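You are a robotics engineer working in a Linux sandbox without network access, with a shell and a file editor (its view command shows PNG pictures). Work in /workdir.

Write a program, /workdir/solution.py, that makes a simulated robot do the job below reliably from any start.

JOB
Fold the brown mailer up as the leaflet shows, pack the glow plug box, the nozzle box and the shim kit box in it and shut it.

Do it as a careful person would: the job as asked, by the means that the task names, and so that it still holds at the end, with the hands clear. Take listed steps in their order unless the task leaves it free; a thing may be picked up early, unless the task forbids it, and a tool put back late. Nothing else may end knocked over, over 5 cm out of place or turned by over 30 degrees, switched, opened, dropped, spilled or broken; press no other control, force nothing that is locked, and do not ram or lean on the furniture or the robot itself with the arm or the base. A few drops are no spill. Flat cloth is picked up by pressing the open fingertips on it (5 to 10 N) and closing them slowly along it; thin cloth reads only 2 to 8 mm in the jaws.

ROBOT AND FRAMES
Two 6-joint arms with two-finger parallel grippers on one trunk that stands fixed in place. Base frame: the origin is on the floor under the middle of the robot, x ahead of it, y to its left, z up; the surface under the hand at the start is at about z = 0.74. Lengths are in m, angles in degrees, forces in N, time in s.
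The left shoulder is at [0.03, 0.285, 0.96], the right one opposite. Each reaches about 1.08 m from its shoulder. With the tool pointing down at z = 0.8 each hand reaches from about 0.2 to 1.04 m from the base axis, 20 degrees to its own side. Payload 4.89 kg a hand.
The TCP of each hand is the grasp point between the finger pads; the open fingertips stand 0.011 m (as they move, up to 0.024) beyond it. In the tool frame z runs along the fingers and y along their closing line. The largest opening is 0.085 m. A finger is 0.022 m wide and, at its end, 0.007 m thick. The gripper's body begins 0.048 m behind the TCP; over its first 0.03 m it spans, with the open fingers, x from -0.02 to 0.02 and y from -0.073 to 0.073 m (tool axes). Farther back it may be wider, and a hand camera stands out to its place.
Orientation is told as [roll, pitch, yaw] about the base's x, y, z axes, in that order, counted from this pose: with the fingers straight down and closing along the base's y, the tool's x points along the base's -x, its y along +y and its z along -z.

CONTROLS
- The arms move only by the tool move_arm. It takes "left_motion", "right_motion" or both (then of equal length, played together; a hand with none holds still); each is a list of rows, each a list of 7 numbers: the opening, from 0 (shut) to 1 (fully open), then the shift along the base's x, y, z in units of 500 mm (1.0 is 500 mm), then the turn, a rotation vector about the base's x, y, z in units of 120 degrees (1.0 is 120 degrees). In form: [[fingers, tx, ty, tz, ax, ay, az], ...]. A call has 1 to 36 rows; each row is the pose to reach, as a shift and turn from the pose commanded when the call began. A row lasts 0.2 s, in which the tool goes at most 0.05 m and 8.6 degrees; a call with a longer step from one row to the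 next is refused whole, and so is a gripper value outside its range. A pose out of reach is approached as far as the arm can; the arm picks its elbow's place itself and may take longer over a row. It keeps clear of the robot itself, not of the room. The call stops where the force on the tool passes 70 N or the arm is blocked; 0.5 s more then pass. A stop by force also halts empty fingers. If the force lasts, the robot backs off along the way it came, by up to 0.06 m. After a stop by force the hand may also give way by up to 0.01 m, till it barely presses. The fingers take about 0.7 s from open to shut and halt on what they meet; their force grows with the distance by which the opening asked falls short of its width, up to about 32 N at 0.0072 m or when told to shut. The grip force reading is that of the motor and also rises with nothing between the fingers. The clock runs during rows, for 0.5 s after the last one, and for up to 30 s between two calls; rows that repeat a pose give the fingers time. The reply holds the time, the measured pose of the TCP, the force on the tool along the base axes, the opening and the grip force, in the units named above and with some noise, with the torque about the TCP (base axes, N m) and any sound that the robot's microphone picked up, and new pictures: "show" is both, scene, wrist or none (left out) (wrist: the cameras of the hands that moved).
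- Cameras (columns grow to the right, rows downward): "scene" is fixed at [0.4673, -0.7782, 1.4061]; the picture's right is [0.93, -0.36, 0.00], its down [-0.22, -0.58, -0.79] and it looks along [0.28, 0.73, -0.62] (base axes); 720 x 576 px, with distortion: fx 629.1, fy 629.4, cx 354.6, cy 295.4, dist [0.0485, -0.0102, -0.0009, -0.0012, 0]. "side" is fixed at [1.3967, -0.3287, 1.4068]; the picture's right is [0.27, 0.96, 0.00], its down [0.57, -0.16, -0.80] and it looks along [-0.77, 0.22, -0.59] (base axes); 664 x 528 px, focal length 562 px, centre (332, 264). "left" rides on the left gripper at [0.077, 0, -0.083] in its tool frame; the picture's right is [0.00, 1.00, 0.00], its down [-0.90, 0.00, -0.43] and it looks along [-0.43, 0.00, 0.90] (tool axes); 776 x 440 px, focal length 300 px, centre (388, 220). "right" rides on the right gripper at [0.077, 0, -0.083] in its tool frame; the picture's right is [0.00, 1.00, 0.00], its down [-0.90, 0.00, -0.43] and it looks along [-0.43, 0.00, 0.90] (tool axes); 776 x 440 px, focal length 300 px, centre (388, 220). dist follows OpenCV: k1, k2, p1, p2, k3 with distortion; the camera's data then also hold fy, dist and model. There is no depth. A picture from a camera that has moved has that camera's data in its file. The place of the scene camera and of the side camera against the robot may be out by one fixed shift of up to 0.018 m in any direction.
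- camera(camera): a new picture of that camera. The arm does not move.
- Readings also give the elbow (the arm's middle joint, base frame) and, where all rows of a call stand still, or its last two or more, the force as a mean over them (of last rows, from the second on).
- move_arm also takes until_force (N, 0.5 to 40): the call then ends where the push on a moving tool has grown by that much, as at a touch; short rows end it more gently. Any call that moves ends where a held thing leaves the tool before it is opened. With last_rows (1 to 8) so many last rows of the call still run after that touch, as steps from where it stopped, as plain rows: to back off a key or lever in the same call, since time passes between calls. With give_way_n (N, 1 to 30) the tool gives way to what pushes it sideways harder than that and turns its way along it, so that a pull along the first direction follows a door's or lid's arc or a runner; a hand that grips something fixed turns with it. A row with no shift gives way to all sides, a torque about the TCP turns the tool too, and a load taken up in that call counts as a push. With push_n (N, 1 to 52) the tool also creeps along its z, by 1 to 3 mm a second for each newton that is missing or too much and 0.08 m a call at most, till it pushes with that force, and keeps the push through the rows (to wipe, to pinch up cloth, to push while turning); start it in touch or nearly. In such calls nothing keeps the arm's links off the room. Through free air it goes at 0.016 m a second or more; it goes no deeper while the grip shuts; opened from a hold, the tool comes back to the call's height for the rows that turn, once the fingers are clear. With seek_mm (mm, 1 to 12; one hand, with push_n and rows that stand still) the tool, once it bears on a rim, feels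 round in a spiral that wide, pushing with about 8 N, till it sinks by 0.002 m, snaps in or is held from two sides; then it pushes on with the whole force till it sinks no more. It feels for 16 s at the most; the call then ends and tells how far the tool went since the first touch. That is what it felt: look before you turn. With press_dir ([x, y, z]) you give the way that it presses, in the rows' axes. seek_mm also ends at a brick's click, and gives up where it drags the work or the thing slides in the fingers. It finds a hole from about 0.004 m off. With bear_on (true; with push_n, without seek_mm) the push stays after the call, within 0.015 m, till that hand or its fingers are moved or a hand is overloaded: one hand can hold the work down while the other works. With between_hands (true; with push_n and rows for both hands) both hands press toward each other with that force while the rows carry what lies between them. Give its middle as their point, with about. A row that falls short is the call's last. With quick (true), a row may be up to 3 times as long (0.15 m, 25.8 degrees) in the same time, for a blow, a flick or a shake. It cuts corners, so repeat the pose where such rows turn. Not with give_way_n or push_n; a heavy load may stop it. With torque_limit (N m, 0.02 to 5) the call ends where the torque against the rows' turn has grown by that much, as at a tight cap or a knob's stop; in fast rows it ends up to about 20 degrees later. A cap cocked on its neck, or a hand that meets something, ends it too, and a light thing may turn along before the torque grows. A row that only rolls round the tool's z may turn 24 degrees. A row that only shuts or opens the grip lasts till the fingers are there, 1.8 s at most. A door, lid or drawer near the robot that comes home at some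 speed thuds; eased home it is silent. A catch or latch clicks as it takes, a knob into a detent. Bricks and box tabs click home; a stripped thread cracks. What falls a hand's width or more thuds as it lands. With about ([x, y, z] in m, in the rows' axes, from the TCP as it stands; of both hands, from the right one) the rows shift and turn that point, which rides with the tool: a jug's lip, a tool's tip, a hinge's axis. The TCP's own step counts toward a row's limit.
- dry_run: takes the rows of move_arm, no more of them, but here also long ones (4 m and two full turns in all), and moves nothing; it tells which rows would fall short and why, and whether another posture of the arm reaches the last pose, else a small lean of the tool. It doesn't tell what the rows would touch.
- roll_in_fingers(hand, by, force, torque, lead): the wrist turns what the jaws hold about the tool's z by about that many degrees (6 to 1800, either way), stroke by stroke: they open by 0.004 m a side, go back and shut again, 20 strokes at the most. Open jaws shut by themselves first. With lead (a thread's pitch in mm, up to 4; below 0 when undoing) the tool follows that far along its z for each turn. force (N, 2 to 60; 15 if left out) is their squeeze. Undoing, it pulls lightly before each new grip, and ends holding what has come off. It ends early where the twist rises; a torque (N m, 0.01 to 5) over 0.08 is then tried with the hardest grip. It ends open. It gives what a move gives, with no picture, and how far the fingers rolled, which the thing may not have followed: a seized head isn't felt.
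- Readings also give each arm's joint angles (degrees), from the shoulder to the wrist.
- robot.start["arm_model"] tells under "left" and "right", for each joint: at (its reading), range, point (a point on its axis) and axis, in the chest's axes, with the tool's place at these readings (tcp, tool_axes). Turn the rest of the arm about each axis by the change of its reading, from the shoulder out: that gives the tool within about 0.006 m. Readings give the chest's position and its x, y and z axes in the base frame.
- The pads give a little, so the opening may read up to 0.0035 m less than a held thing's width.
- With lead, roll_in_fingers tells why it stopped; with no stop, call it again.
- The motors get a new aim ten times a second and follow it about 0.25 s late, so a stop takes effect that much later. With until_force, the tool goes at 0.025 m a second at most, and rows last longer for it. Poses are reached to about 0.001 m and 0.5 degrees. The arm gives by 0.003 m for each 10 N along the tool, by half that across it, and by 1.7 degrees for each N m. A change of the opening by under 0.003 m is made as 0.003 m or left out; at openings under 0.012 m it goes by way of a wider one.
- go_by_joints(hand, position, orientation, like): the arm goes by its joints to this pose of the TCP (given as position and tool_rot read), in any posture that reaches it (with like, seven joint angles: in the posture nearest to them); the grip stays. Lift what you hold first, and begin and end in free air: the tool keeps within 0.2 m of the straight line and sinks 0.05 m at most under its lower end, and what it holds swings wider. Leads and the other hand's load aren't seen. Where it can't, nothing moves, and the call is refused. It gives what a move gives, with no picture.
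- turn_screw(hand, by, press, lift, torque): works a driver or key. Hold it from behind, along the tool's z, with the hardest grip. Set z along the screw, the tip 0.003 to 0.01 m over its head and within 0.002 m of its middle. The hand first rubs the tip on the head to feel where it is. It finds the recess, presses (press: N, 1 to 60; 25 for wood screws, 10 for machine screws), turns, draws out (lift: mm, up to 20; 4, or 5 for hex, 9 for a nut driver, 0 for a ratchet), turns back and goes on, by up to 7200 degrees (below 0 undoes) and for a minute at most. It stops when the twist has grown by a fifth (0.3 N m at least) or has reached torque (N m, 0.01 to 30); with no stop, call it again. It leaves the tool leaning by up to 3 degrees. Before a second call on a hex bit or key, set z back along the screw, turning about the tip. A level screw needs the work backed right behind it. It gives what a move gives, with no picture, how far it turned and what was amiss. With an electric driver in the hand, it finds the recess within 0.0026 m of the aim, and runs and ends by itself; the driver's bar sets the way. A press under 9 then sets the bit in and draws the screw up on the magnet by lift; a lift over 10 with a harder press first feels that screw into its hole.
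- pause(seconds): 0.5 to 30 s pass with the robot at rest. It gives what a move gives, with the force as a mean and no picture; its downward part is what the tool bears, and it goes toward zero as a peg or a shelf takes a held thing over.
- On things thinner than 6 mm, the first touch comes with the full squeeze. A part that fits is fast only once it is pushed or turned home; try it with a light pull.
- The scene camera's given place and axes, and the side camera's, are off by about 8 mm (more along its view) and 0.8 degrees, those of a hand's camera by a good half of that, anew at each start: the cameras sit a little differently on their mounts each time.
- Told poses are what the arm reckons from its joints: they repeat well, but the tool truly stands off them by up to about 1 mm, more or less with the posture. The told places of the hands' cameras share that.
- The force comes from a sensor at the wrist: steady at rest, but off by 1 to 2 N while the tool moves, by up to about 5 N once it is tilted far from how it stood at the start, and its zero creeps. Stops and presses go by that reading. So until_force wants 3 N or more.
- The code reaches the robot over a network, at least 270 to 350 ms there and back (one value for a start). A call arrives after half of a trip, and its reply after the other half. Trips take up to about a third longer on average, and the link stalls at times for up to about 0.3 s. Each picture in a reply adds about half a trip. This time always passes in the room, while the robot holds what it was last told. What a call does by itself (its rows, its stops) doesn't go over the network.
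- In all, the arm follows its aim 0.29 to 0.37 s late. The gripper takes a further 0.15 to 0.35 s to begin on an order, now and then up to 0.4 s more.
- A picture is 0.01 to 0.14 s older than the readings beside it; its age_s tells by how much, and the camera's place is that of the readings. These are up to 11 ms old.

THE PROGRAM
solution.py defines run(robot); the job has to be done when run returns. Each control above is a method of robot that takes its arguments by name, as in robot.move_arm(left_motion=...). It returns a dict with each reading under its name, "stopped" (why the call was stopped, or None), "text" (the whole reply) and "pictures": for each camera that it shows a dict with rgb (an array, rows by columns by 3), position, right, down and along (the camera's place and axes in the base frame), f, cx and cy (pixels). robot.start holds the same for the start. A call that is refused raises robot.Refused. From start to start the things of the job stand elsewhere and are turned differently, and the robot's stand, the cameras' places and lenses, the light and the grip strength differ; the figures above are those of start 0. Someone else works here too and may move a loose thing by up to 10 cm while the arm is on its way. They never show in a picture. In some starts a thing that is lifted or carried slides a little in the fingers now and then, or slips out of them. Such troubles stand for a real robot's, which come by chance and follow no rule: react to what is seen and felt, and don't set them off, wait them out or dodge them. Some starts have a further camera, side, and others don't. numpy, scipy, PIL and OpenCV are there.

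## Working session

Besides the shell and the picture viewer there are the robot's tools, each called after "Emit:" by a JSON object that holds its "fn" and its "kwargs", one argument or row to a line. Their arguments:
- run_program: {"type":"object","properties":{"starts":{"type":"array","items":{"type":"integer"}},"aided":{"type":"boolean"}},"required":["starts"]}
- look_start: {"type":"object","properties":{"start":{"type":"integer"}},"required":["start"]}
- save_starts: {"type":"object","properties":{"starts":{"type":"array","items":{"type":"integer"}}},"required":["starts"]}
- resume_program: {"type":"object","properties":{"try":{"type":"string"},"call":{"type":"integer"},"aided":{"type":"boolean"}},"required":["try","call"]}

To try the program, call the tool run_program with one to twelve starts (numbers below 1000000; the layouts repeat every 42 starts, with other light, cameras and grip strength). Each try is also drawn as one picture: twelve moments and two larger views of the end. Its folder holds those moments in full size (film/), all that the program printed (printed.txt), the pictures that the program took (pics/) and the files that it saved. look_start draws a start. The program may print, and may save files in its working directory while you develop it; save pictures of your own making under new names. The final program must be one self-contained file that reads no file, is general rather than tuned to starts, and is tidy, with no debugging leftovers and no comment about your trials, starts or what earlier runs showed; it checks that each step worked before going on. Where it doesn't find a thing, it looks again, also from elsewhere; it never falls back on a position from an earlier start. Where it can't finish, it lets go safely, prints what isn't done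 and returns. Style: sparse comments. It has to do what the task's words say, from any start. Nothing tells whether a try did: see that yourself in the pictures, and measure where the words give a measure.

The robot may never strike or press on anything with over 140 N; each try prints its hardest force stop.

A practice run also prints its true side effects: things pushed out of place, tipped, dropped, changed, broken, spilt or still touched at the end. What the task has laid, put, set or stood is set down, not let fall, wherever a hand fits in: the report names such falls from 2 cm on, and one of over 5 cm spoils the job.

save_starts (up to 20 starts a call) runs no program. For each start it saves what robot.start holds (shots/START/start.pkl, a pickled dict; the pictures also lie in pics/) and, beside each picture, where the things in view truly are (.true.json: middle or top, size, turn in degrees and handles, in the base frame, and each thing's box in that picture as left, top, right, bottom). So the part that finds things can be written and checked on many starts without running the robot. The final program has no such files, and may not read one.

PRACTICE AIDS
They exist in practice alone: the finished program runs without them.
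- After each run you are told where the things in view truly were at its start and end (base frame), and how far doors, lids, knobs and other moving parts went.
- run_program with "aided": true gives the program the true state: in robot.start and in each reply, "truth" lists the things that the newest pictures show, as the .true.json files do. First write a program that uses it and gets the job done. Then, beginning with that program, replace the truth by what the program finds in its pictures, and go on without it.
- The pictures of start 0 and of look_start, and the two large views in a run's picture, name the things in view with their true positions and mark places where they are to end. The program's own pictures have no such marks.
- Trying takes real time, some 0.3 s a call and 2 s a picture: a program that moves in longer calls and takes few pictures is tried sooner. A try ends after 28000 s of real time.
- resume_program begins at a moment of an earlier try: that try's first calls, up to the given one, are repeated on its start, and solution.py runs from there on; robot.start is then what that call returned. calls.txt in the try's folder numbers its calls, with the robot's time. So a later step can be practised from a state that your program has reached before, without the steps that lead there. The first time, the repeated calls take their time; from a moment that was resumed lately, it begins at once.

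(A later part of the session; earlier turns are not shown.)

```bash
cd /workdir; cat src/job.py src/dbg.py src/res.py
```

```text
class Job(Folder):
    def __init__(self, robot):
        super().__init__(Arms(robot), None)
        self.goods = {}

    def survey(self):
        base = Place(0.68, 0, -90)
        views = self.pictures({h: self.over(h, viewpoint(base, (230 * SIDES[h], 20, 0), 0, 8, 490), 0.85) for h in HANDS})
        self.see('survey', views)

    def clear_ground(self):
        for name, where in self.goods.items():
            if needed_ground(self.place).room([footprint(name, where)])[0] < 0.012:
                self.park(name, parking_place(name, self.place, self.goods)[0])

    def bring_home(self):
        for _ in range(9):
            self.survey()
            self.clear_ground()
            far, by = np.linalg.norm(self.place.o - HOME.o), abs(wrap(self.place.yaw - HOME.yaw))
            if far < 0.012 and by < 2.5:
                return
            first = by > 30 and np.linalg.norm(self.place.at(HUB) - HOME.at(HUB)) > 0.04
            self.drag(drag_way(self.place, 0 if first else min(1.1, 92 / max(by, 1)), 1.06))
        raise Trouble('the blank does not come into reach')

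    def calibrate(self):
        views = []
        for hand, s in SIDES.items():
            self.stand_by(OTHER[hand])
            for target, heading, tilt, distance in (((0, 50, 0), 60, 28, 400), ((0, 50, 0), -65, 8, 340), ((110 * s, -50, 0), 0, 13, 230)):
                views += self.pictures({hand: viewpoint(self.place, target, heading * s, tilt, distance)})
        self.see('calibrate', views)

    def fold_tray(self):
        self.fold_front()
        self.lift('left')
        self.look('front', HANDS)
        self.fold_back()
        self.go(left=self.at((-230, 150, 200), tool(0, (-30, 0))))
        self.stand_by('left')
        self.lift('right')
        self.look('back', HANDS)
        for side in HANDS:
            self.stand_by(side)
            grip = self.hold_front(OTHER[side], 64, 8)
            self.fold_ears(side)
            self.look(side + ' ears', [side])
            if side == 'left':
                self.stand_by('left')
                self.let_go('right')
        self.right_back('right')
        self.look('upright', ['right'])
        self.go(right=self.at((270, 20, 260), tool(0, (30, -8))))
        self.raise_side('right', grip, 253)
        self.roll_side('right')
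        self.look('right side', ['right'])
        self.stand_by('right')
        self.let_go('left')
        self.stand_by('left')
        grip = self.pinch('right', 64, 8)
        self.raise_side('left', grip, 100)
        self.roll_side('left')
        self.let_go('right')
        self.look('left side', HANDS)

    def fill(self):
        level = CARD
        for name in GOODS:
            for hand in HANDS:
                self.stand_by(hand)
            self.pack(name, level)
            level += GOODS[name][2]
            self.look('packed ' + name, HANDS)

    def close(self):
        for side in HANDS:
            self.stand_by(side)
            self.hold_front(OTHER[side], 42, 0, 55)
            self.fold_wing(side)
            self.stand_by(side)
            self.let_go(OTHER[side])
        self.look('wings', HANDS)
        self.stand_by('left')
        self.stand_by('right')
        self.hold_rim()
        self.crease_flap()
        self.look('flap', ['left'])
        self.shut()
        self.look('shut', HANDS)


def run(robot):
    job = Job(robot)
    try:
        job.bring_home()
        job.calibrate()
        job.fold_tray()
        job.fill()
        job.close()
    except Trouble as trouble:
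        log('TROUBLE', trouble)


np.set_printoptions(precision=1, suppress=True, linewidth=200)
SHORT = {'front wall': 'F', 'back wall': 'B', 'lid': 'lid', 'tuck flap': 'flap'}
for _s in ('left', 'right'):
    for _k, _v in {'front ear': 'fe', 'back ear': 'be', 'outer wall': 'out', 'wall top': 'top', 'inner wall': 'in', 'lid wing': 'wing'}.items():
        SHORT[_s + ' ' + _k] = _s[0].upper() + _v


def log(*a):
    with open('log.txt', 'a') as f:
        print(*a, file=f)


def truth_of(r):
    return {t['name']: t for t in r.get('truth', []) or []}


def tr(r):
    T = truth_of(r)
    s = ' '.join('%s=%.0f' % (v, T['brown mailer ' + k]['now']) for k, v in SHORT.items() if 'brown mailer ' + k in T and abs(T['brown mailer ' + k]['now']) > 0.5)
    if 'brown mailer' in T:
        m = T['brown mailer']
        s += ' | M %s %.0f t%s' % (m['centre'], m['yaw'], m['tilt'])
    return s


def rep(A, tag, hands=HANDS, frame=None):
    r = A.last
    s = '%s t=%.0f' % (tag, r['t'])
    for h in hands:
        p = A.measured(h).tip
        f = A.force(h)
        if frame is not None:
            p = frame.local(p); f = frame.R.T @ f
        else:
            p = p * 1000
        s += ' %s%s F%s w%.1f' % (h[0].upper(), p, f, r[h + '_width'] * 1000)
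    if r['stopped']:
        s += ' STOP:' + str(r['stopped'])[11:70]
    extra = [l for l in r['text'].split('\n') if not l.startswith(('t:', 'left_', 'right_', 'chest', 'stopped', 'left joints', 'right joints')) and l.strip()]
    if extra:
        s += ' ' + ' / '.join(extra)[:200]
    if r.get('pictures'):
        s += ' || ' + tr(r)
    log(s)


def true_frame(r, z=0.74):
    T = truth_of(r)
    m = T['brown mailer']
    yaw = m['yaw']
    est = []
    for a, b in (('left inner wall', 'right inner wall'), ('left outer wall', 'right outer wall'), ('left front ear', 'right front ear'), ('left back ear', 'right back ear')):
        if 'brown mailer ' + a in T and 'brown mailer ' + b in T and 'inner' not in a:
            d = np.array(T['brown mailer ' + b]['pivot']) - T['brown mailer ' + a]['pivot']
            est.append(np.degrees(np.arctan2(d[1], d[0])))
    if est:
        yaw += np.clip(np.mean([(e - yaw + 180) % 360 - 180 for e in est]), -0.5, 0.5)
    return Place(m['centre'][0], m['centre'][1], yaw, z)


def peek(A, tag, M, hands=HANDS, cams=('scene',)):
    rep(A, tag, hands, frame=M)
    T = {}
    for c in cams:
        try:
            T.update(truth_of(A.robot.camera(camera=c)))
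        except Exception:
            pass
    log('     ||', tr({'truth': list(T.values())}))
    return T


def snapshot(A, hand):
    return {'hand': hand, 'picture': A.last['pictures'].get(hand), 'truth': A.last.get('truth'), 't': A.last['t'],
            'hands': {h: (A.measured(h).tip.tolist(), A.measured(h).R.tolist(), A.measured(h).grip) for h in HANDS}}


def truth_see(F, tag, views):
    import json
    T = {}
    for v in views:
        T.update(truth_of(v))
    with open('looks.jsonl', 'a') as f:
        f.write(json.dumps({'tag': tag, 'truth': T, 'views': [{'hand': v['hand'], 'hands': v['hands'], 't': v['t'], 'position': None if v['picture'] is None else np.array(v['picture']['position']).tolist()} for v in views]}) + '\n')
    r = {'truth': list(T.values())}
    if 'brown mailer' in T:
        F.place = true_frame(r)
    for k in GOODS:
        if k in T:
            p = Place(*T[k]['centre'][:2], T[k]['yaw'])
            if k in F.goods and np.linalg.norm(p.o - F.goods[k].o) > 0.006:
                log('   MOVED', k, F.goods[k].o * 1000, T[k]['centre'], T[k]['yaw'], T[k].get('tilt'))
            F.goods[k] = p
    log('SEE %s t=%.0f ||' % (tag, views[-1]['t']), tr(r))


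def resumed(robot, grips=(None, None)):
    A = Arms(robot)
    for h, g in zip(HANDS, grips):
        if g is not None:
            A.aim[h].grip = g
        if A.force(h)[2] > 6:
            A.resync(h, [-0.22, 0, -1])
    return A
```

```bash
cd /workdir; for s in 23 7 41 25; do echo "== $s"; cat runs/034_start$s/log.txt | cut -c1-200 | awk '/SEE calibrate/{p=1} p{print} /SEE left side/{exit}'; done
```

```text
== 23
SEE calibrate t=110 ||  | M [0.632, 0.115, 0.742] -89 t0
preload t=125 L[-24.8  27.2   4.6] F[ 1.   7.6 39. ] w0.0 R[  35.5 -139.8    0.1] F[  0.8 -15.4   7.7] w0.0
pried t=131 L[-24.9  27.3   4.6] F[ 0.8  8.  38.6] w0.0 R[  35.5 -118.9   51.9] F[  2.  -12.6   7.9] w0.0
   settle right [ 3.  -0.4  1.1]
crease t=147 R[44.  -7.4 33.9] F[  0.4 -11.    6.6] w0.0
crease t=149 R[44.  -3.7 29.7] F[-1.2 -6.3  6. ] w0.0
creased t=149 L[-24.9  27.1   4.6] F[ 1.2  7.3 39.3] w0.0 R[44.  -3.7 29.7] F[-1.2 -6.3  6. ] w0.0
     || 
SEE front t=156 || F=86 Lfe=-27 Rfe=-27 | M [0.629, 0.115, 0.742] -89 t0
   settle left [ 0.3 -0.6  1.4]
   settle right [ 0.2  0.4 -1.1]
   settle right [-0.6 -0.3  0.9]
crease t=227 L[-34.9  10.7  39.2] F[ 1.1  6.  13.7] w0.0
crease t=229 L[-35.    8.4  36.2] F[ 1.3  7.6 15.6] w0.0
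crease t=230 L[-34.8   6.7  33.6] F[ 1.4  7.5 20.8] w0.0
creased t=230 L[-34.8   6.7  33.6] F[ 1.4  7.5 20.8] w0.0 R[172.4  19.4   7.4] F[-0.6 -1.4 30.8] w0.0
     || 
SEE back t=250 || F=79 lid=1 flap=1 Lfe=-27 Lbe=-12 Rfe=-27 Rbe=-12 Rwing=1 | M [0.623, 0.112, 0.741] -89 t0
   settle right [0.3 0.6 2.2]
   settle right [ 0.7 -0.8  0.4]
left back ear bent t=281 L[-59.2  38.   20.8] F[-0.3 -1.6  0.6] w0.0
     || F=90 B=73 lid=1 Lfe=-27 Lbe=157 Rfe=-27 Rtop=-1 | M [0.623, 0.11, 0.741] -89 t0
   settle left [-0.7  0.3  1.1]
left front ear bent t=298 L[-61.6 -31.8  18.7] F[-0.2  0.3 -0.4] w0.0
     || F=89 B=73 Lfe=161 Lbe=86 Rfe=-27 Rbe=-12 Rtop=-1 | M [0.623, 0.11, 0.742] -90 t0
SEE left ears t=306 || F=89 B=73 lid=1 Lfe=88 Lbe=86 Rfe=-27 Rbe=-12 Rtop=-1 Rin=1 Rwing=1 | M [0.623, 0.11, 0.742] -90 t0
right back ear bent t=340 R[59.1 37.7 19.8] F[ 1.1 -2.4  0.5] w0.0
     || F=90 B=72 Lfe=88 Lbe=86 Rfe=-27 Rbe=157 Rtop=-1 Rwing=1 | M [0.623, 0.111, 0.742] -90 t0
right front ear bent t=355 R[ 61.4 -32.7  19.1] F[-1.5 -1.5  0.5] w0.0
     || F=90 B=72 Lfe=88 Lbe=86 Rfe=163 Rbe=87 Rtop=-1 Rin=1 | M [0.624, 0.111, 0.742] -90 t0
SEE right ears t=363 || F=90 B=72 Lfe=88 Lbe=86 Rfe=89 Rbe=87 | M [0.624, 0.111, 0.742] -90 t0
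SEE upright t=374 || F=90 B=85 lid=1 Lfe=88 Lbe=86 Rfe=89 Rbe=87 | M [0.624, 0.111, 0.742] -90 t0
outer t=393 L[-62.8 -58.   35.5] F[ 1.4  0.4 13. ] w2.7 R[ 92.5 -11.9 143. ] F[ 0.6 -0.8  0.2] w0.0
     || 
   EVENT stopped in row 11 (right hand): the held thing left the tool; the commanded pose is now the measured one t=404 R[612.3  16.4 755.4] F[1. 1. 0.] w9.2 STOP:row 11 (right hand): the held thing l
open t=411 L[-62.8 -58.1  35.4] F[ 0.2  0.1 16.1] w2.7 R[ 95.2 -18.2  92.1] F[ 0.8 -0.1 -0.2] w30.0
     || F=90 lid=1 Lfe=88 Lbe=85 Rfe=89 Rbe=87 Rout=55 Rtop=39 Rin=68 Rwing=1 | M [0.622, 0.111, 0.742] -90 t0
seated t=417 L[-62.8 -58.1  35.4] F[-0.5  0.3 15.6] w2.7 R[93.1 -0.2 76.9] F[-0.7  2.9 26.7] w0.0
     || F=90 lid=1 Lfe=88 Lbe=85 Rfe=89 Rbe=90 Rout=50 Rtop=42 Rin=76 Rwing=1 | M [0.622, 0.111, 0.741] -90 t0
SEE right side t=422 || F=90 B=83 lid=1 Lfe=88 Lbe=85 Rfe=89 Rbe=87 | M [0.622, 0.111, 0.742] -90 t0
   settle right [-0.  -0.9 -0.3]
   settle left [1.1 0.3 1.7]
outer t=459 L[-91.9 -12.8 142.7] F[-1.  -0.7  0.3] w0.0 R[ 64.3 -56.3  35.8] F[ 0.5  0.5 14.3] w2.7
     || 
open t=476 L[-95.  -18.9  91.7] F[-0.3 -0.2 -0.3] w30.4 R[ 64.1 -56.3  35.7] F[ 0.7  0.7 14.4] w2.7
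     || F=90 Lfe=88 Lbe=86 Lout=56 Ltop=42 Lin=64 Rfe=89 Rbe=87 Rout=43 Rin=66 | M [0.622, 0.11, 0.742] -90 t0
seated t=482 L[-93.4  -1.2  77. ] F[ 1.   1.2 27.4] w0.0 R[ 64.1 -56.4  35.7] F[ 0.8  1.4 14.4] w2.7
     || F=90 Lfe=88 Lbe=87 Lout=50 Ltop=44 Lin=73 Rfe=89 Rbe=87 Rout=43 Rin=66 | M [0.622, 0.11, 0.741] -90 t0
SEE left side t=490 || lid=1 flap=1 Lfe=88 Lout=49 Ltop=41 Lin=62 Rfe=89 Rtop=38 Rin=66 Rwing=1 | M [0.624, 0.109, 0.741] -89 t0
== 7
SEE calibrate t=100 ||  | M [0.626, 0.121, 0.742] -91 t0
preload t=115 L[-25.3  26.8   4.4] F[-0.1  7.  38.8] w0.0 R[  34.9 -139.9    0.1] F[  2.6 -13.1   7.7] w0.0
pried t=121 L[-25.3  26.9   4.4] F[ 0.2  7.8 38.4] w0.0 R[  35.  -119.1   51.6] F[  2.3 -14.8   9.2] w0.0
   settle right [ 3.4 -0.5  0.7]
crease t=136 R[45.  -7.7 35.2] F[  2.5 -10.2   8.4] w0.0
crease t=138 R[44.6 -4.1 30.4] F[ 2.3 -6.3  6.4] w0.0
creased t=138 L[-25.3  26.8   4.4] F[ 0.1  6.7 38.7] w0.0 R[44.6 -4.1 30.4] F[ 2.3 -6.3  6.4] w0.0
     || 
SEE front t=147 || F=86 Lfe=-26 Rfe=-26 | M [0.623, 0.122, 0.742] -90 t0
   settle left [ 1.1 -1.2  1.6]
   settle left [-1.3  0.7  0.1]
   settle right [-0.5 -0.2 -0.4]
crease t=218 L[-35.   10.6  38.9] F[ 2.   6.7 12.9] w0.0
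crease t=220 L[-34.9   8.4  36.3] F[ 2.4  5.8 15. ] w0.0
crease t=221 L[-35.1   6.7  33.6] F[ 1.8  7.8 19.5] w0.0
creased t=221 L[-35.1   6.7  33.6] F[ 1.8  7.8 19.5] w0.0 R[172.5  19.8   7.8] F[ 0.5  1.2 29.6] w0.0
     || 
SEE back t=242 || F=79 lid=1 flap=1 Lfe=-26 Lbe=-12 Rfe=-26 Rbe=-12 Rwing=1 | M [0.617, 0.12, 0.741] -90 t0
   settle right [-0.1  0.   1.5]
left back ear bent t=272 L[-59.   38.2  20.9] F[ 1.  -3.1 -0.9] w0.0
     || F=90 B=71 lid=1 Lfe=-26 Lbe=158 Rfe=-26 Rtop=-1 | M [0.617, 0.118, 0.741] -90 t0
left front ear bent t=288 L[-61.9 -31.7  19. ] F[ 1.3 -1.  -0.2] w0.0
     || F=90 B=71 Lfe=160 Lbe=86 Rfe=-26 Rbe=-12 Rtop=-1 | M [0.618, 0.118, 0.742] -90 t0
SEE left ears t=296 || F=90 B=71 lid=1 Lfe=88 Lbe=86 Rfe=-26 Rbe=-12 Rtop=-1 Rwing=1 | M [0.618, 0.118, 0.742] -90 t0
right back ear bent t=331 R[59.3 38.3 21. ] F[ 2.7 -1.7  3. ] w0.0
     || F=90 B=72 Lfe=88 Lbe=86 Rfe=-26 Rbe=158 Rtop=-1 Rwing=1 | M [0.618, 0.119, 0.742] -91 t0
right front ear bent t=346 R[ 62.  -32.5  20. ] F[2.2 0.1 2.2] w0.0
     || F=90 B=72 Lfe=88 Lbe=86 Rfe=162 Rbe=86 Rtop=-1 | M [0.618, 0.119, 0.742] -90 t0
SEE right ears t=355 || F=90 B=72 Lfe=88 Lbe=86 Rfe=89 Rbe=86 | M [0.618, 0.119, 0.742] -90 t0
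SEE upright t=367 || F=90 B=85 lid=1 Lfe=88 Lbe=86 Rfe=89 Rbe=86 | M [0.618, 0.119, 0.742] -90 t0
outer t=386 L[-62.7 -57.4  35. ] F[ 0.3 -0.6 14.8] w2.8 R[ 92.4 -12.9 143. ] F[ 1.7 -0.1  1.5] w0.0
     || 
   EVENT stopped in row 11 (right hand): the held thing left the tool; the commanded pose is now the measured one t=398 R[605.5  24.8 755.8] F[0.2 1.  1.1] w20.0 STOP:row 11 (right hand): the held thi
open t=404 L[-62.5 -57.4  34.8] F[-0.2 -0.3 14.4] w2.8 R[ 95.4 -18.6  92.5] F[0.1 0.3 0.5] w29.6
     || F=90 Lfe=88 Lbe=86 Rfe=89 Rbe=86 Rout=56 Rtop=40 Rin=67 Rwing=1 | M [0.618, 0.119, 0.742] -90 t0
seated t=411 L[-62.5 -57.5  34.8] F[-0.2  0.2 14. ] w2.8 R[92.9 -0.4 77.2] F[-1.1  4.7 29.2] w0.0
     || F=90 lid=1 Lfe=88 Lbe=86 Rfe=89 Rbe=90 Rout=50 Rtop=42 Rin=75 Rwing=1 | M [0.618, 0.119, 0.741] -90 t0
SEE right side t=416 || F=90 B=83 lid=1 Lfe=88 Lbe=86 Rfe=89 Rbe=86 | M [0.618, 0.119, 0.742] -90 t0
   settle right [ 0.4 -1.4  0.3]
   settle left [0.9 0.8 1.4]
outer t=452 L[-92.3 -12.4 143.1] F[ 0.2 -1.1 -0.5] w0.0 R[ 64.2 -56.6  36.9] F[ 2.1  1.3 14.6] w2.8
     || 
   EVENT stopped in row 16 (left hand): the held thing left the tool; the commanded pose is now the measured one t=459 L[605.1 203.2 768.6] F[ 0.2 -1.6  1.6] w30.0 STOP:row 16 (left hand): the held th
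   EVENT stopped in row 11 (left hand): the held thing left the tool; the commanded pose is now the measured one t=465 L[605.7 213.6 756.6] F[ 0.  -0.7  1.7] w9.2 STOP:row 11 (left hand): the held thi
open t=471 L[-94.9 -18.4  92.7] F[ 0.2 -0.4 -0.2] w30.4 R[ 63.7 -56.8  36.8] F[ 1.9  1.2 14.7] w3.2
     || F=90 Lfe=88 Lbe=87 Lout=52 Ltop=42 Lin=65 Rfe=89 Rbe=86 Rout=44 Rin=65 | M [0.618, 0.118, 0.742] -90 t0
seated t=478 L[-93.6  -0.6  76.6] F[ 1.2  0.5 27.6] w0.0 R[ 63.7 -56.7  36.8] F[ 0.3  0.5 13.9] w3.2
     || F=90 Lfe=88 Lbe=88 Lout=45 Ltop=45 Lin=74 Rfe=89 Rbe=86 Rout=44 Rin=65 | M [0.618, 0.118, 0.741] -90 t0
SEE left side t=486 || lid=1 flap=1 Lfe=88 Lbe=86 Ltop=42 Lin=65 Rfe=89 Rtop=39 Rin=65 Rwing=1 | M [0.619, 0.117, 0.741] -89 t0
== 41
SEE calibrate t=124 ||  | M [0.626, 0.119, 0.742] -90 t0
preload t=139 L[-25.   26.1   4.1] F[-2.9  5.7 41.5] w0.0 R[  35.5 -140.6    0.2] F[  2.5 -14.4   6.2] w0.0
pried t=145 L[-25.   26.4   4.1] F[-2.9  6.5 41.3] w0.0 R[  35.9 -119.7   51.8] F[  2.4 -13.5   7.8] w0.0
   settle right [ 3.   0.1 -0.8]
   settle right [ 0.3 -0.5  1.1]
crease t=162 R[44.4 -7.1 34.4] F[ 1.7 -8.2  6.5] w0.0
crease t=164 R[44.3 -3.7 29.8] F[-0.  -5.5  4.9] w0.0
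creased t=164 L[-24.8  26.3   4.1] F[-2.6  5.4 41.7] w0.0 R[44.3 -3.7 29.8] F[-0.  -5.5  4.9] w0.0
     || 
SEE front t=171 || F=86 Lfe=-28 Rfe=-28 | M [0.622, 0.119, 0.741] -89 t0
   settle left [ 1.7 -0.4  3.5]
crease t=239 L[-34.9  10.1  38.3] F[-0.3  6.8 13.8] w0.0
crease t=241 L[-35.1   8.   35.2] F[-1.2  5.2 17.8] w0.0
crease t=242 L[-34.8   6.5  33.4] F[-0.6  7.  19.6] w0.0
creased t=242 L[-34.8   6.5  33.4] F[-0.6  7.  19.6] w0.0 R[171.8  20.1   7.7] F[ 0.6  2.9 29.5] w0.0
     || 
SEE back t=262 || F=80 lid=1 flap=1 Lfe=-28 Lbe=-11 Rfe=-28 Rbe=-11 Rwing=1 | M [0.615, 0.117, 0.741] -90 t0
   settle right [-0.5 -0.   0.1]
left back ear bent t=292 L[-59.7  37.8  20.1] F[-0.7 -2.2  1.2] w0.0
     || F=90 B=72 lid=1 Lfe=-28 Lbe=158 Rfe=-28 Rtop=-1 | M [0.615, 0.116, 0.741] -89 t0
left front ear bent t=308 L[-61.4 -32.2  19.2] F[-1.9 -0.7  1.4] w0.0
     || F=90 B=72 Lfe=161 Lbe=88 Rfe=-28 Rbe=-11 Rtop=-1 | M [0.615, 0.115, 0.742] -90 t0
SEE left ears t=316 || F=90 B=72 lid=1 Lfe=88 Lbe=88 Rfe=-28 Rbe=-11 Rtop=-1 Rin=1 Rwing=1 | M [0.615, 0.116, 0.742] -90 t0
right back ear bent t=348 R[59.3 37.6 20.2] F[1.6 0.8 0.3] w0.0
     || F=90 B=74 Lfe=88 Lbe=88 Rfe=-28 Rbe=159 Rtop=-1 Rwing=1 | M [0.614, 0.116, 0.742] -90 t0
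right front ear bent t=364 R[ 62.1 -32.2  18.8] F[ 0.9  1.5 -0.8] w0.0
     || F=90 B=74 Lfe=88 Lbe=88 Rfe=162 Rbe=87 Rtop=-1 Rin=1 | M [0.615, 0.116, 0.742] -89 t0
SEE right ears t=373 || F=90 B=74 Lfe=88 Lbe=88 Rfe=88 Rbe=87 | M [0.615, 0.116, 0.742] -89 t0
SEE upright t=384 || F=90 B=85 lid=1 Lfe=88 Lbe=88 Rfe=88 Rbe=87 | M [0.615, 0.116, 0.742] -89 t0
outer t=403 L[-63.8 -55.9  35.3] F[ 0.1 -0.4 14.8] w2.8 R[ 91.5 -12.6 142. ] F[ 1.7  1.1 -1.4] w0.0
     || 
open t=424 L[-63.7 -55.9  35.2] F[-0.5 -0.3 14.8] w2.8 R[ 94.8 -18.   91.1] F[ 0.4  1.  -0.9] w29.6
     || F=90 Lfe=88 Lbe=88 Rfe=88 Rbe=87 Rout=53 Rtop=43 Rin=66 Rwing=1 | M [0.616, 0.116, 0.742] -90 t0
   settle right [-0.4  0.7 -1.1]
seated t=432 L[-63.7 -56.1  35.2] F[-0.9  0.9 14.2] w2.8 R[92.2 -0.1 77. ] F[-0.8  1.4 27.3] w0.0
     || F=90 lid=1 Lfe=88 Lbe=88 Rfe=88 Rbe=92 Rout=51 Rtop=45 Rin=72 Rwing=1 | M [0.616, 0.116, 0.741] -90 t0
SEE right side t=436 || F=90 B=83 lid=1 Lfe=88 Lbe=88 Rfe=88 Rin=66 | M [0.616, 0.116, 0.742] -90 t0
   settle right [ 0.5 -2.3 -1.7]
   settle left [-0.4  0.4  1.6]
outer t=472 L[-91.5 -12.3 142.8] F[-0.6 -0.4  0.9] w0.0 R[ 64.6 -57.4  30.8] F[ 2.8  1.8 14.2] w2.8
     || 
open t=489 L[-94.8 -18.1  91.9] F[0.3 0.4 0. ] w30.0 R[ 62.3 -59.   25.8] F[-2.9  2.  14.2] w3.2
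     || F=89 B=80 Lfe=79 Lbe=88 Rfe=88 Rbe=87 Rout=46 Rtop=43 Rin=66 | M [0.614, 0.102, 0.742] -89 t0
seated t=495 L[-93.6  -1.9  57.1] F[-2.   8.5 24.5] w0.0 R[ 62.5 -59.   24.3] F[-2.   6.2 13.5] w3.6
     || F=92 Lfe=79 Lbe=88 Ltop=1 Rfe=88 Rbe=87 Rout=46 Rtop=43 Rin=66 | M [0.613, 0.102, 0.742] -90 t0
SEE left side t=503 || F=87 flap=1 Lfe=77 Rfe=88 Rbe=87 Rout=46 Rtop=43 Rin=66 Rwing=1 | M [0.611, 0.103, 0.741] -89 t0
== 25
SEE calibrate t=139 || Lwing=1 | M [0.626, 0.121, 0.742] -91 t0
preload t=154 L[-24.8  27.    4.8] F[-0.1  5.6 40.8] w0.0 R[  34.9 -140.3   -0.7] F[ -0.2 -13.    4. ] w0.0
pried t=160 L[-24.8  27.1   4.8] F[-0.1  6.1 40.4] w0.0 R[  35.1 -118.2   52.3] F[  2.5 -14.2   9.2] w0.0
   settle right [ 3.1 -0.2  0.9]
crease t=175 R[44.4 -7.  34.5] F[ 1.4 -9.   7.1] w0.0
crease t=177 R[44.4 -3.6 29.9] F[-0.8 -5.9  5.8] w0.0
creased t=177 L[-24.8  27.1   4.8] F[-0.3  5.2 41.1] w0.0 R[44.4 -3.6 29.9] F[-0.8 -5.9  5.8] w0.0
     || 
SEE front t=186 || F=86 Lfe=-27 Rfe=-27 | M [0.622, 0.121, 0.741] -91 t0
   settle left [0.9 0.3 2.3]
   settle right [ 1.4  0.2 -1.2]
crease t=255 L[-34.2  10.9  39.4] F[ 3.2  6.6 13.2] w0.0
crease t=257 L[-34.3   8.4  36.2] F[ 1.7  6.7 16.3] w0.0
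crease t=259 L[-34.1   7.   34. ] F[ 3.5  8.2 19.7] w0.0
crease t=260 L[-34.1   6.1  32.6] F[ 3.5  8.3 19.5] w0.0
creased t=260 L[-34.1   6.1  32.6] F[ 3.5  8.3 19.5] w0.0 R[172.2  19.5   6.7] F[-1.1  1.4 29.5] w0.0
     || 
SEE back t=280 || F=78 lid=1 flap=1 Lfe=-26 Lbe=-17 Lwing=1 Rfe=-26 Rbe=-17 Rwing=1 | M [0.616, 0.12, 0.741] -91 t0
   settle right [0.3 0.  0.9]
left back ear bent t=310 L[-59.4  37.4  21.1] F[ 0.3 -1.3  0. ] w0.0
     || F=90 B=73 lid=1 Lfe=-26 Lbe=159 Lwing=1 Rfe=-26 | M [0.615, 0.119, 0.741] -91 t0
left front ear bent t=325 L[-61.9 -32.7  20.1] F[ 1.3 -0.6  0.9] w0.0
     || F=90 B=73 Lfe=161 Lbe=87 Rfe=-26 Rbe=-17 | M [0.616, 0.119, 0.742] -91 t0
SEE left ears t=334 || F=89 B=73 lid=1 Lfe=88 Lbe=87 Rfe=-26 Rbe=-17 Rwing=1 | M [0.616, 0.119, 0.742] -91 t0
   settle left [ 0.2 -1.4  0.2]
right back ear bent t=368 R[59.6 37.8 20. ] F[-1.4  0.9  0.8] w0.0
     || F=90 B=76 Lfe=88 Lbe=86 Rfe=-26 Rbe=158 Rwing=1 | M [0.616, 0.121, 0.742] -91 t0
right front ear bent t=383 R[ 61.2 -32.5  19.2] F[-1.7  2.5 -0.2] w0.0
     || F=90 B=76 Lfe=88 Lbe=86 Rfe=162 Rbe=86 | M [0.616, 0.121, 0.742] -90 t0
SEE right ears t=391 || F=90 B=76 Lfe=88 Lbe=86 Lwing=1 Rfe=89 Rbe=86 | M [0.616, 0.121, 0.742] -90 t0
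SEE upright t=403 || F=89 B=88 lid=1 Lfe=88 Lbe=86 Lwing=1 Rfe=89 Rbe=86 | M [0.617, 0.121, 0.742] -90 t0
outer t=421 L[-62.6 -57.5  34.3] F[-0.5 -1.1 15.7] w2.9 R[ 92.8 -12.8 142.4] F[-0.   1.3  0.1] w0.0
     || 
open t=438 L[-62.2 -57.5  34.3] F[-0.5 -0.7 15.5] w2.9 R[ 95.1 -18.6  90.6] F[ 0.  -0.3  0.2] w29.5
     || F=90 lid=1 Lfe=88 Lbe=86 Rfe=90 Rbe=90 Rout=90 Rtop=75 Rin=104 Rwing=1 | M [0.615, 0.12, 0.742] -91 t0
   EVENT None t=444 R[615.3  27.8 814.5] F[ 2.6 -0.5 27.5] w0.0 heard: click, click
seated t=444 L[-62.1 -57.6  34.2] F[-0.2  0.3 14.6] w2.9 R[93.2 -0.9 74.5] F[ 0.5  2.6 27.5] w0.0 heard: click, click
     || F=90 lid=1 Lfe=88 Lbe=86 Rfe=90 Rbe=90 Rout=90 Rtop=93 Rin=87 Rwing=1 | M [0.615, 0.12, 0.741] -91 t0
SEE right side t=449 || F=90 B=88 lid=1 Lfe=88 Lbe=86 Lwing=1 Rfe=90 Rin=87 | M [0.615, 0.12, 0.742] -91 t0
outer t=482 L[-92.4 -12.3 144.2] F[ 0.6 -0.6  0.5] w0.0 R[ 65.  -56.6  36.4] F[ 0.1  1.5 14.1] w2.9
     || 
open t=499 L[-94.8 -18.3  92.8] F[ 0.1 -0.1  0.2] w29.5 R[ 64.6 -56.5  36.2] F[ 0.8  0.1 15.7] w2.9
     || F=89 Lfe=90 Lbe=90 Lout=90 Ltop=77 Lin=102 Lwing=1 Rfe=90 Rout=90 Rtop=93 Rin=87 | M [0.615, 0.12, 0.742] -91 t0
   EVENT None t=505 L[615.9 213.8 815.1] F[ 0.1 -1.3 28.6] w0.0 heard: click, click
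seated t=505 L[-93.8  -1.   75.1] F[ 1.3  0.1 28.6] w0.0 R[ 64.6 -56.7  36.1] F[ 0.5  2.7 15. ] w2.9 heard: click, click
     || F=89 Lfe=90 Lbe=90 Lout=90 Ltop=95 Lin=86 Lwing=1 Rfe=90 Rout=90 Rtop=93 Rin=87 | M [0.615, 0.12, 0.741] -91 t0
SEE left side t=513 || lid=1 flap=1 Lfe=90 Lout=90 Ltop=94 Lwing=1 Rfe=90 Rout=90 Rtop=93 Rin=87 Rwing=1 | M [0.615, 0.12, 0.741] -91 t0
```

```bash
cd /workdir; for s in 13 34; do echo "== $s"; cat runs/034_start$s/log.txt | cut -c1-250 | tail -8; tail -3 runs/034_start$s/calls.txt | cut -c1-300; done; echo; for s in 5 23 7 25 13 34 20 41; do echo "== $s"; cat runs/034_start$s/log.txt | cut -c1-160 | awk '/SEE calibrate/{exit} {print}' | grep -v '^ *||' ; done
```

```text
== 13
SEE survey t=3 ||  | M [0.647, -0.085, 0.741] -113 t0
   EVENT the left hand fell short of its aim t=7 L[922.2 132.5 863.7] F[-0.1 -0.4  0.8] w70.4 left hand out of reach, approached as far as the arm can: row 11 (row 11: joint 3 at its end (1 is at the shoulder); short by 0.021 m and 2.0 degrees) ||  |
TROUBLE the left hand fell short of its aim
1 3.4 s move_arm
2 7.0 s move_arm
== 34
open t=444 L[-95.  -19.   92.2] F[ 0.8  0.7 -0.2] w30.0 R[ 64.2 -57.   36.9] F[-1.  -0.1 14.3] w2.8
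     || F=90 Lfe=90 Lbe=90 Lout=90 Ltop=78 Lin=102 Rfe=90 Rout=90 Rtop=92 Rin=87 | M [0.616, 0.11, 0.742] -89 t0
   EVENT None t=450 L[613.7 204.6 815.1] F[ 2.1  0.1 27.8] w0.0 heard: click, click
seated t=450 L[-93.7  -1.3  75.1] F[-0.1  2.1 27.8] w0.0 R[ 64.3 -57.   36.9] F[-1.   1.1 13.9] w2.8 heard: click, click
     || F=90 Lfe=90 Lbe=90 Lout=90 Ltop=92 Lin=89 Rfe=90 Rout=90 Rtop=92 Rin=87 | M [0.616, 0.11, 0.741] -89 t0
SEE left side t=458 || lid=1 flap=1 Lout=90 Ltop=92 Lin=88 Rfe=90 Rout=90 Rtop=92 Rin=87 | M [0.616, 0.11, 0.741] -89 t0
   EVENT stopped in row 14 (right hand): the arm was blocked; the commanded pose is now the measured one t=468 R[ 542.6 -401.7  849.5] F[ 0.   0.  -0.4] w72.0 STOP:row 14 (right hand): the arm was blocked; the commanded pos the right forearm leant on
TROUBLE stopped in row 14 (right hand): the arm was blocked; the commanded pose is now the measured one
169 461.7 s move_arm
170 464.7 s move_arm
171 468.2 s move_arm

== 5
SEE survey t=3 ||  | M [0.655, 0.027, 0.741] 116 t0
SEE over glow plug box t=7 ||  | M [0.655, 0.027, 0.741] 116 t0
glow plug box grip 11 t=13 L[  85.3 -303.4    1.6] F[ 0.2 -0.7  0.3] w45.6
down t=20 L[ 321.1 -282.7    2.2] F[-0.4 -0.5 -1.5] w45.6
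SEE survey t=40 ||  | M [0.733, 0.144, 0.742] 116 t0
SEE survey t=60 ||  | M [0.687, 0.186, 0.742] -175 t0
SEE survey t=80 ||  | M [0.627, 0.134, 0.742] -98 t0
SEE survey t=95 ||  | M [0.626, 0.121, 0.742] -91 t0
== 23
SEE survey t=3 ||  | M [0.67, -0.114, 0.741] 39 t0
SEE over glow plug box t=8 ||  | M [0.67, -0.114, 0.741] 39 t0
glow plug box grip 14 t=14 L[223.3 320.8   2.1] F[0.1 0.3 0.5] w45.6
down t=22 L[410.8 380.5   2.2] F[-0.1  0.3 -0.5] w45.6
SEE survey t=43 ||  | M [0.72, 0.068, 0.742] 41 t0
SEE survey t=63 ||  | M [0.676, 0.06, 0.742] -19 t0
SEE survey t=82 ||  | M [0.632, 0.115, 0.742] -89 t0
== 7
SEE survey t=3 ||  | M [0.562, 0.006, 0.741] -123 t0
SEE over glow plug box t=7 ||  | M [0.562, 0.006, 0.741] -123 t0
glow plug box grip 11 t=13 L[-391.3  -11.     1.6] F[ 0.3 -1.   0.4] w45.6
down t=20 L[-477.5  -61.8    1.9] F[ 0.1  0.3 -1.3] w45.6
SEE survey t=41 ||  | M [0.637, 0.146, 0.742] -123 t0
SEE survey t=57 ||  | M [0.627, 0.125, 0.741] -93 t0
SEE survey t=72 ||  | M [0.626, 0.121, 0.742] -91 t0
== 25
SEE survey t=3 ||  | M [0.776, 0.025, 0.741] 96 t0
SEE over glow plug box t=7 ||  | M [0.776, 0.025, 0.741] 96 t0
glow plug box grip 0 t=13 L[358.3 -56.7   1.8] F[ 0.1 -0.1  0.4] w42.1
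down t=20 L[416.1 -44.6  11.4] F[ 7.1  4.9 19.9] w46.8
   MOVED glow plug box [780. 440. 740.] [0.796, 0.475, 0.748] 20.0 0
SEE survey t=40 ||  | M [0.74, 0.119, 0.742] 96 t0
SEE survey t=60 ||  | M [0.69, 0.181, 0.742] 174 t0
SEE survey t=81 || Lwing=1 | M [0.636, 0.152, 0.742] -121 t0
SEE survey t=97 || Lwing=1 | M [0.627, 0.124, 0.742] -93 t0
SEE survey t=111 || Lwing=1 | M [0.626, 0.121, 0.742] -91 t0
== 13
SEE survey t=3 ||  | M [0.647, -0.085, 0.741] -113 t0
   EVENT the left hand fell short of its aim t=7 L[922.2 132.5 863.7] F[-0.1 -0.4  0.8] w70.4 left hand out of reach, approached as far as the arm can: row 11 (
TROUBLE the left hand fell short of its aim
== 34
SEE survey t=3 ||  | M [0.528, -0.053, 0.741] -76 t0
SEE over glow plug box t=7 ||  | M [0.528, -0.053, 0.741] -76 t0
glow plug box grip 16 t=13 L[-225.6  303.1    1.9] F[ 0.  -0.3  0.7] w45.6
down t=21 L[-390.8  347.3    2.3] F[-0.1  0.2 -0.7] w45.6
SEE survey t=44 ||  | M [0.625, 0.112, 0.742] -88 t0
== 20
SEE survey t=2 ||  | M [0.783, 0.11, 0.741] 175 t0
SEE over shim kit box t=7 ||  | M [0.783, 0.11, 0.741] 175 t0
shim kit box grip 11 t=13 R[194.9 363.    2.3] F[-0.1 -0.1  1.2] w49.5
down t=20 R[178.  407.4   2.3] F[-0.2 -0.1  0.4] w49.5
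SEE over glow plug box t=28 ||  | M [0.783, 0.11, 0.741] 175 t0
glow plug box grip 12 t=34 L[ 130.6 -193.5    1.8] F[-0.3 -0.1  0.6] w45.5
down t=42 L[  44.5 -327.4    1.9] F[0.3 0.2 0.7] w45.5
SEE survey t=61 ||  | M [0.691, 0.172, 0.742] 175 t0
SEE survey t=81 ||  | M [0.638, 0.153, 0.742] -117 t0
SEE survey t=97 ||  | M [0.627, 0.124, 0.742] -92 t0
== 41
SEE survey t=3 ||  | M [0.667, -0.039, 0.741] -12 t0
SEE over glow plug box t=7 ||  | M [0.667, -0.039, 0.741] -12 t0
glow plug box grip 2 t=17 L[-152.9  334.9    4.1] F[0.1 2.2 5.9] w46.4
down t=25 L[-14.6 485.9   2. ] F[ 0.  -0.2  0.9] w41.6
   MOVED glow plug box [750. 440. 740.] [0.567, 0.349, 0.748] 155.0 0
SEE survey t=43 ||  | M [0.672, 0.059, 0.742] -11 t0
SEE over glow plug box t=47 ||  | M [0.672, 0.059, 0.742] -11 t0
glow plug box grip 8 t=53 L[-159.9  263.9    2.7] F[-0.2 -0.   0.7] w45.6
down t=60 L[  2.3 388.7   2.5] F[0.1 0.3 0.9] w45.6
SEE survey t=82 ||  | M [0.631, 0.114, 0.742] -87 t0
SEE survey t=96 ||  | M [0.626, 0.119, 0.742] -90 t0
```

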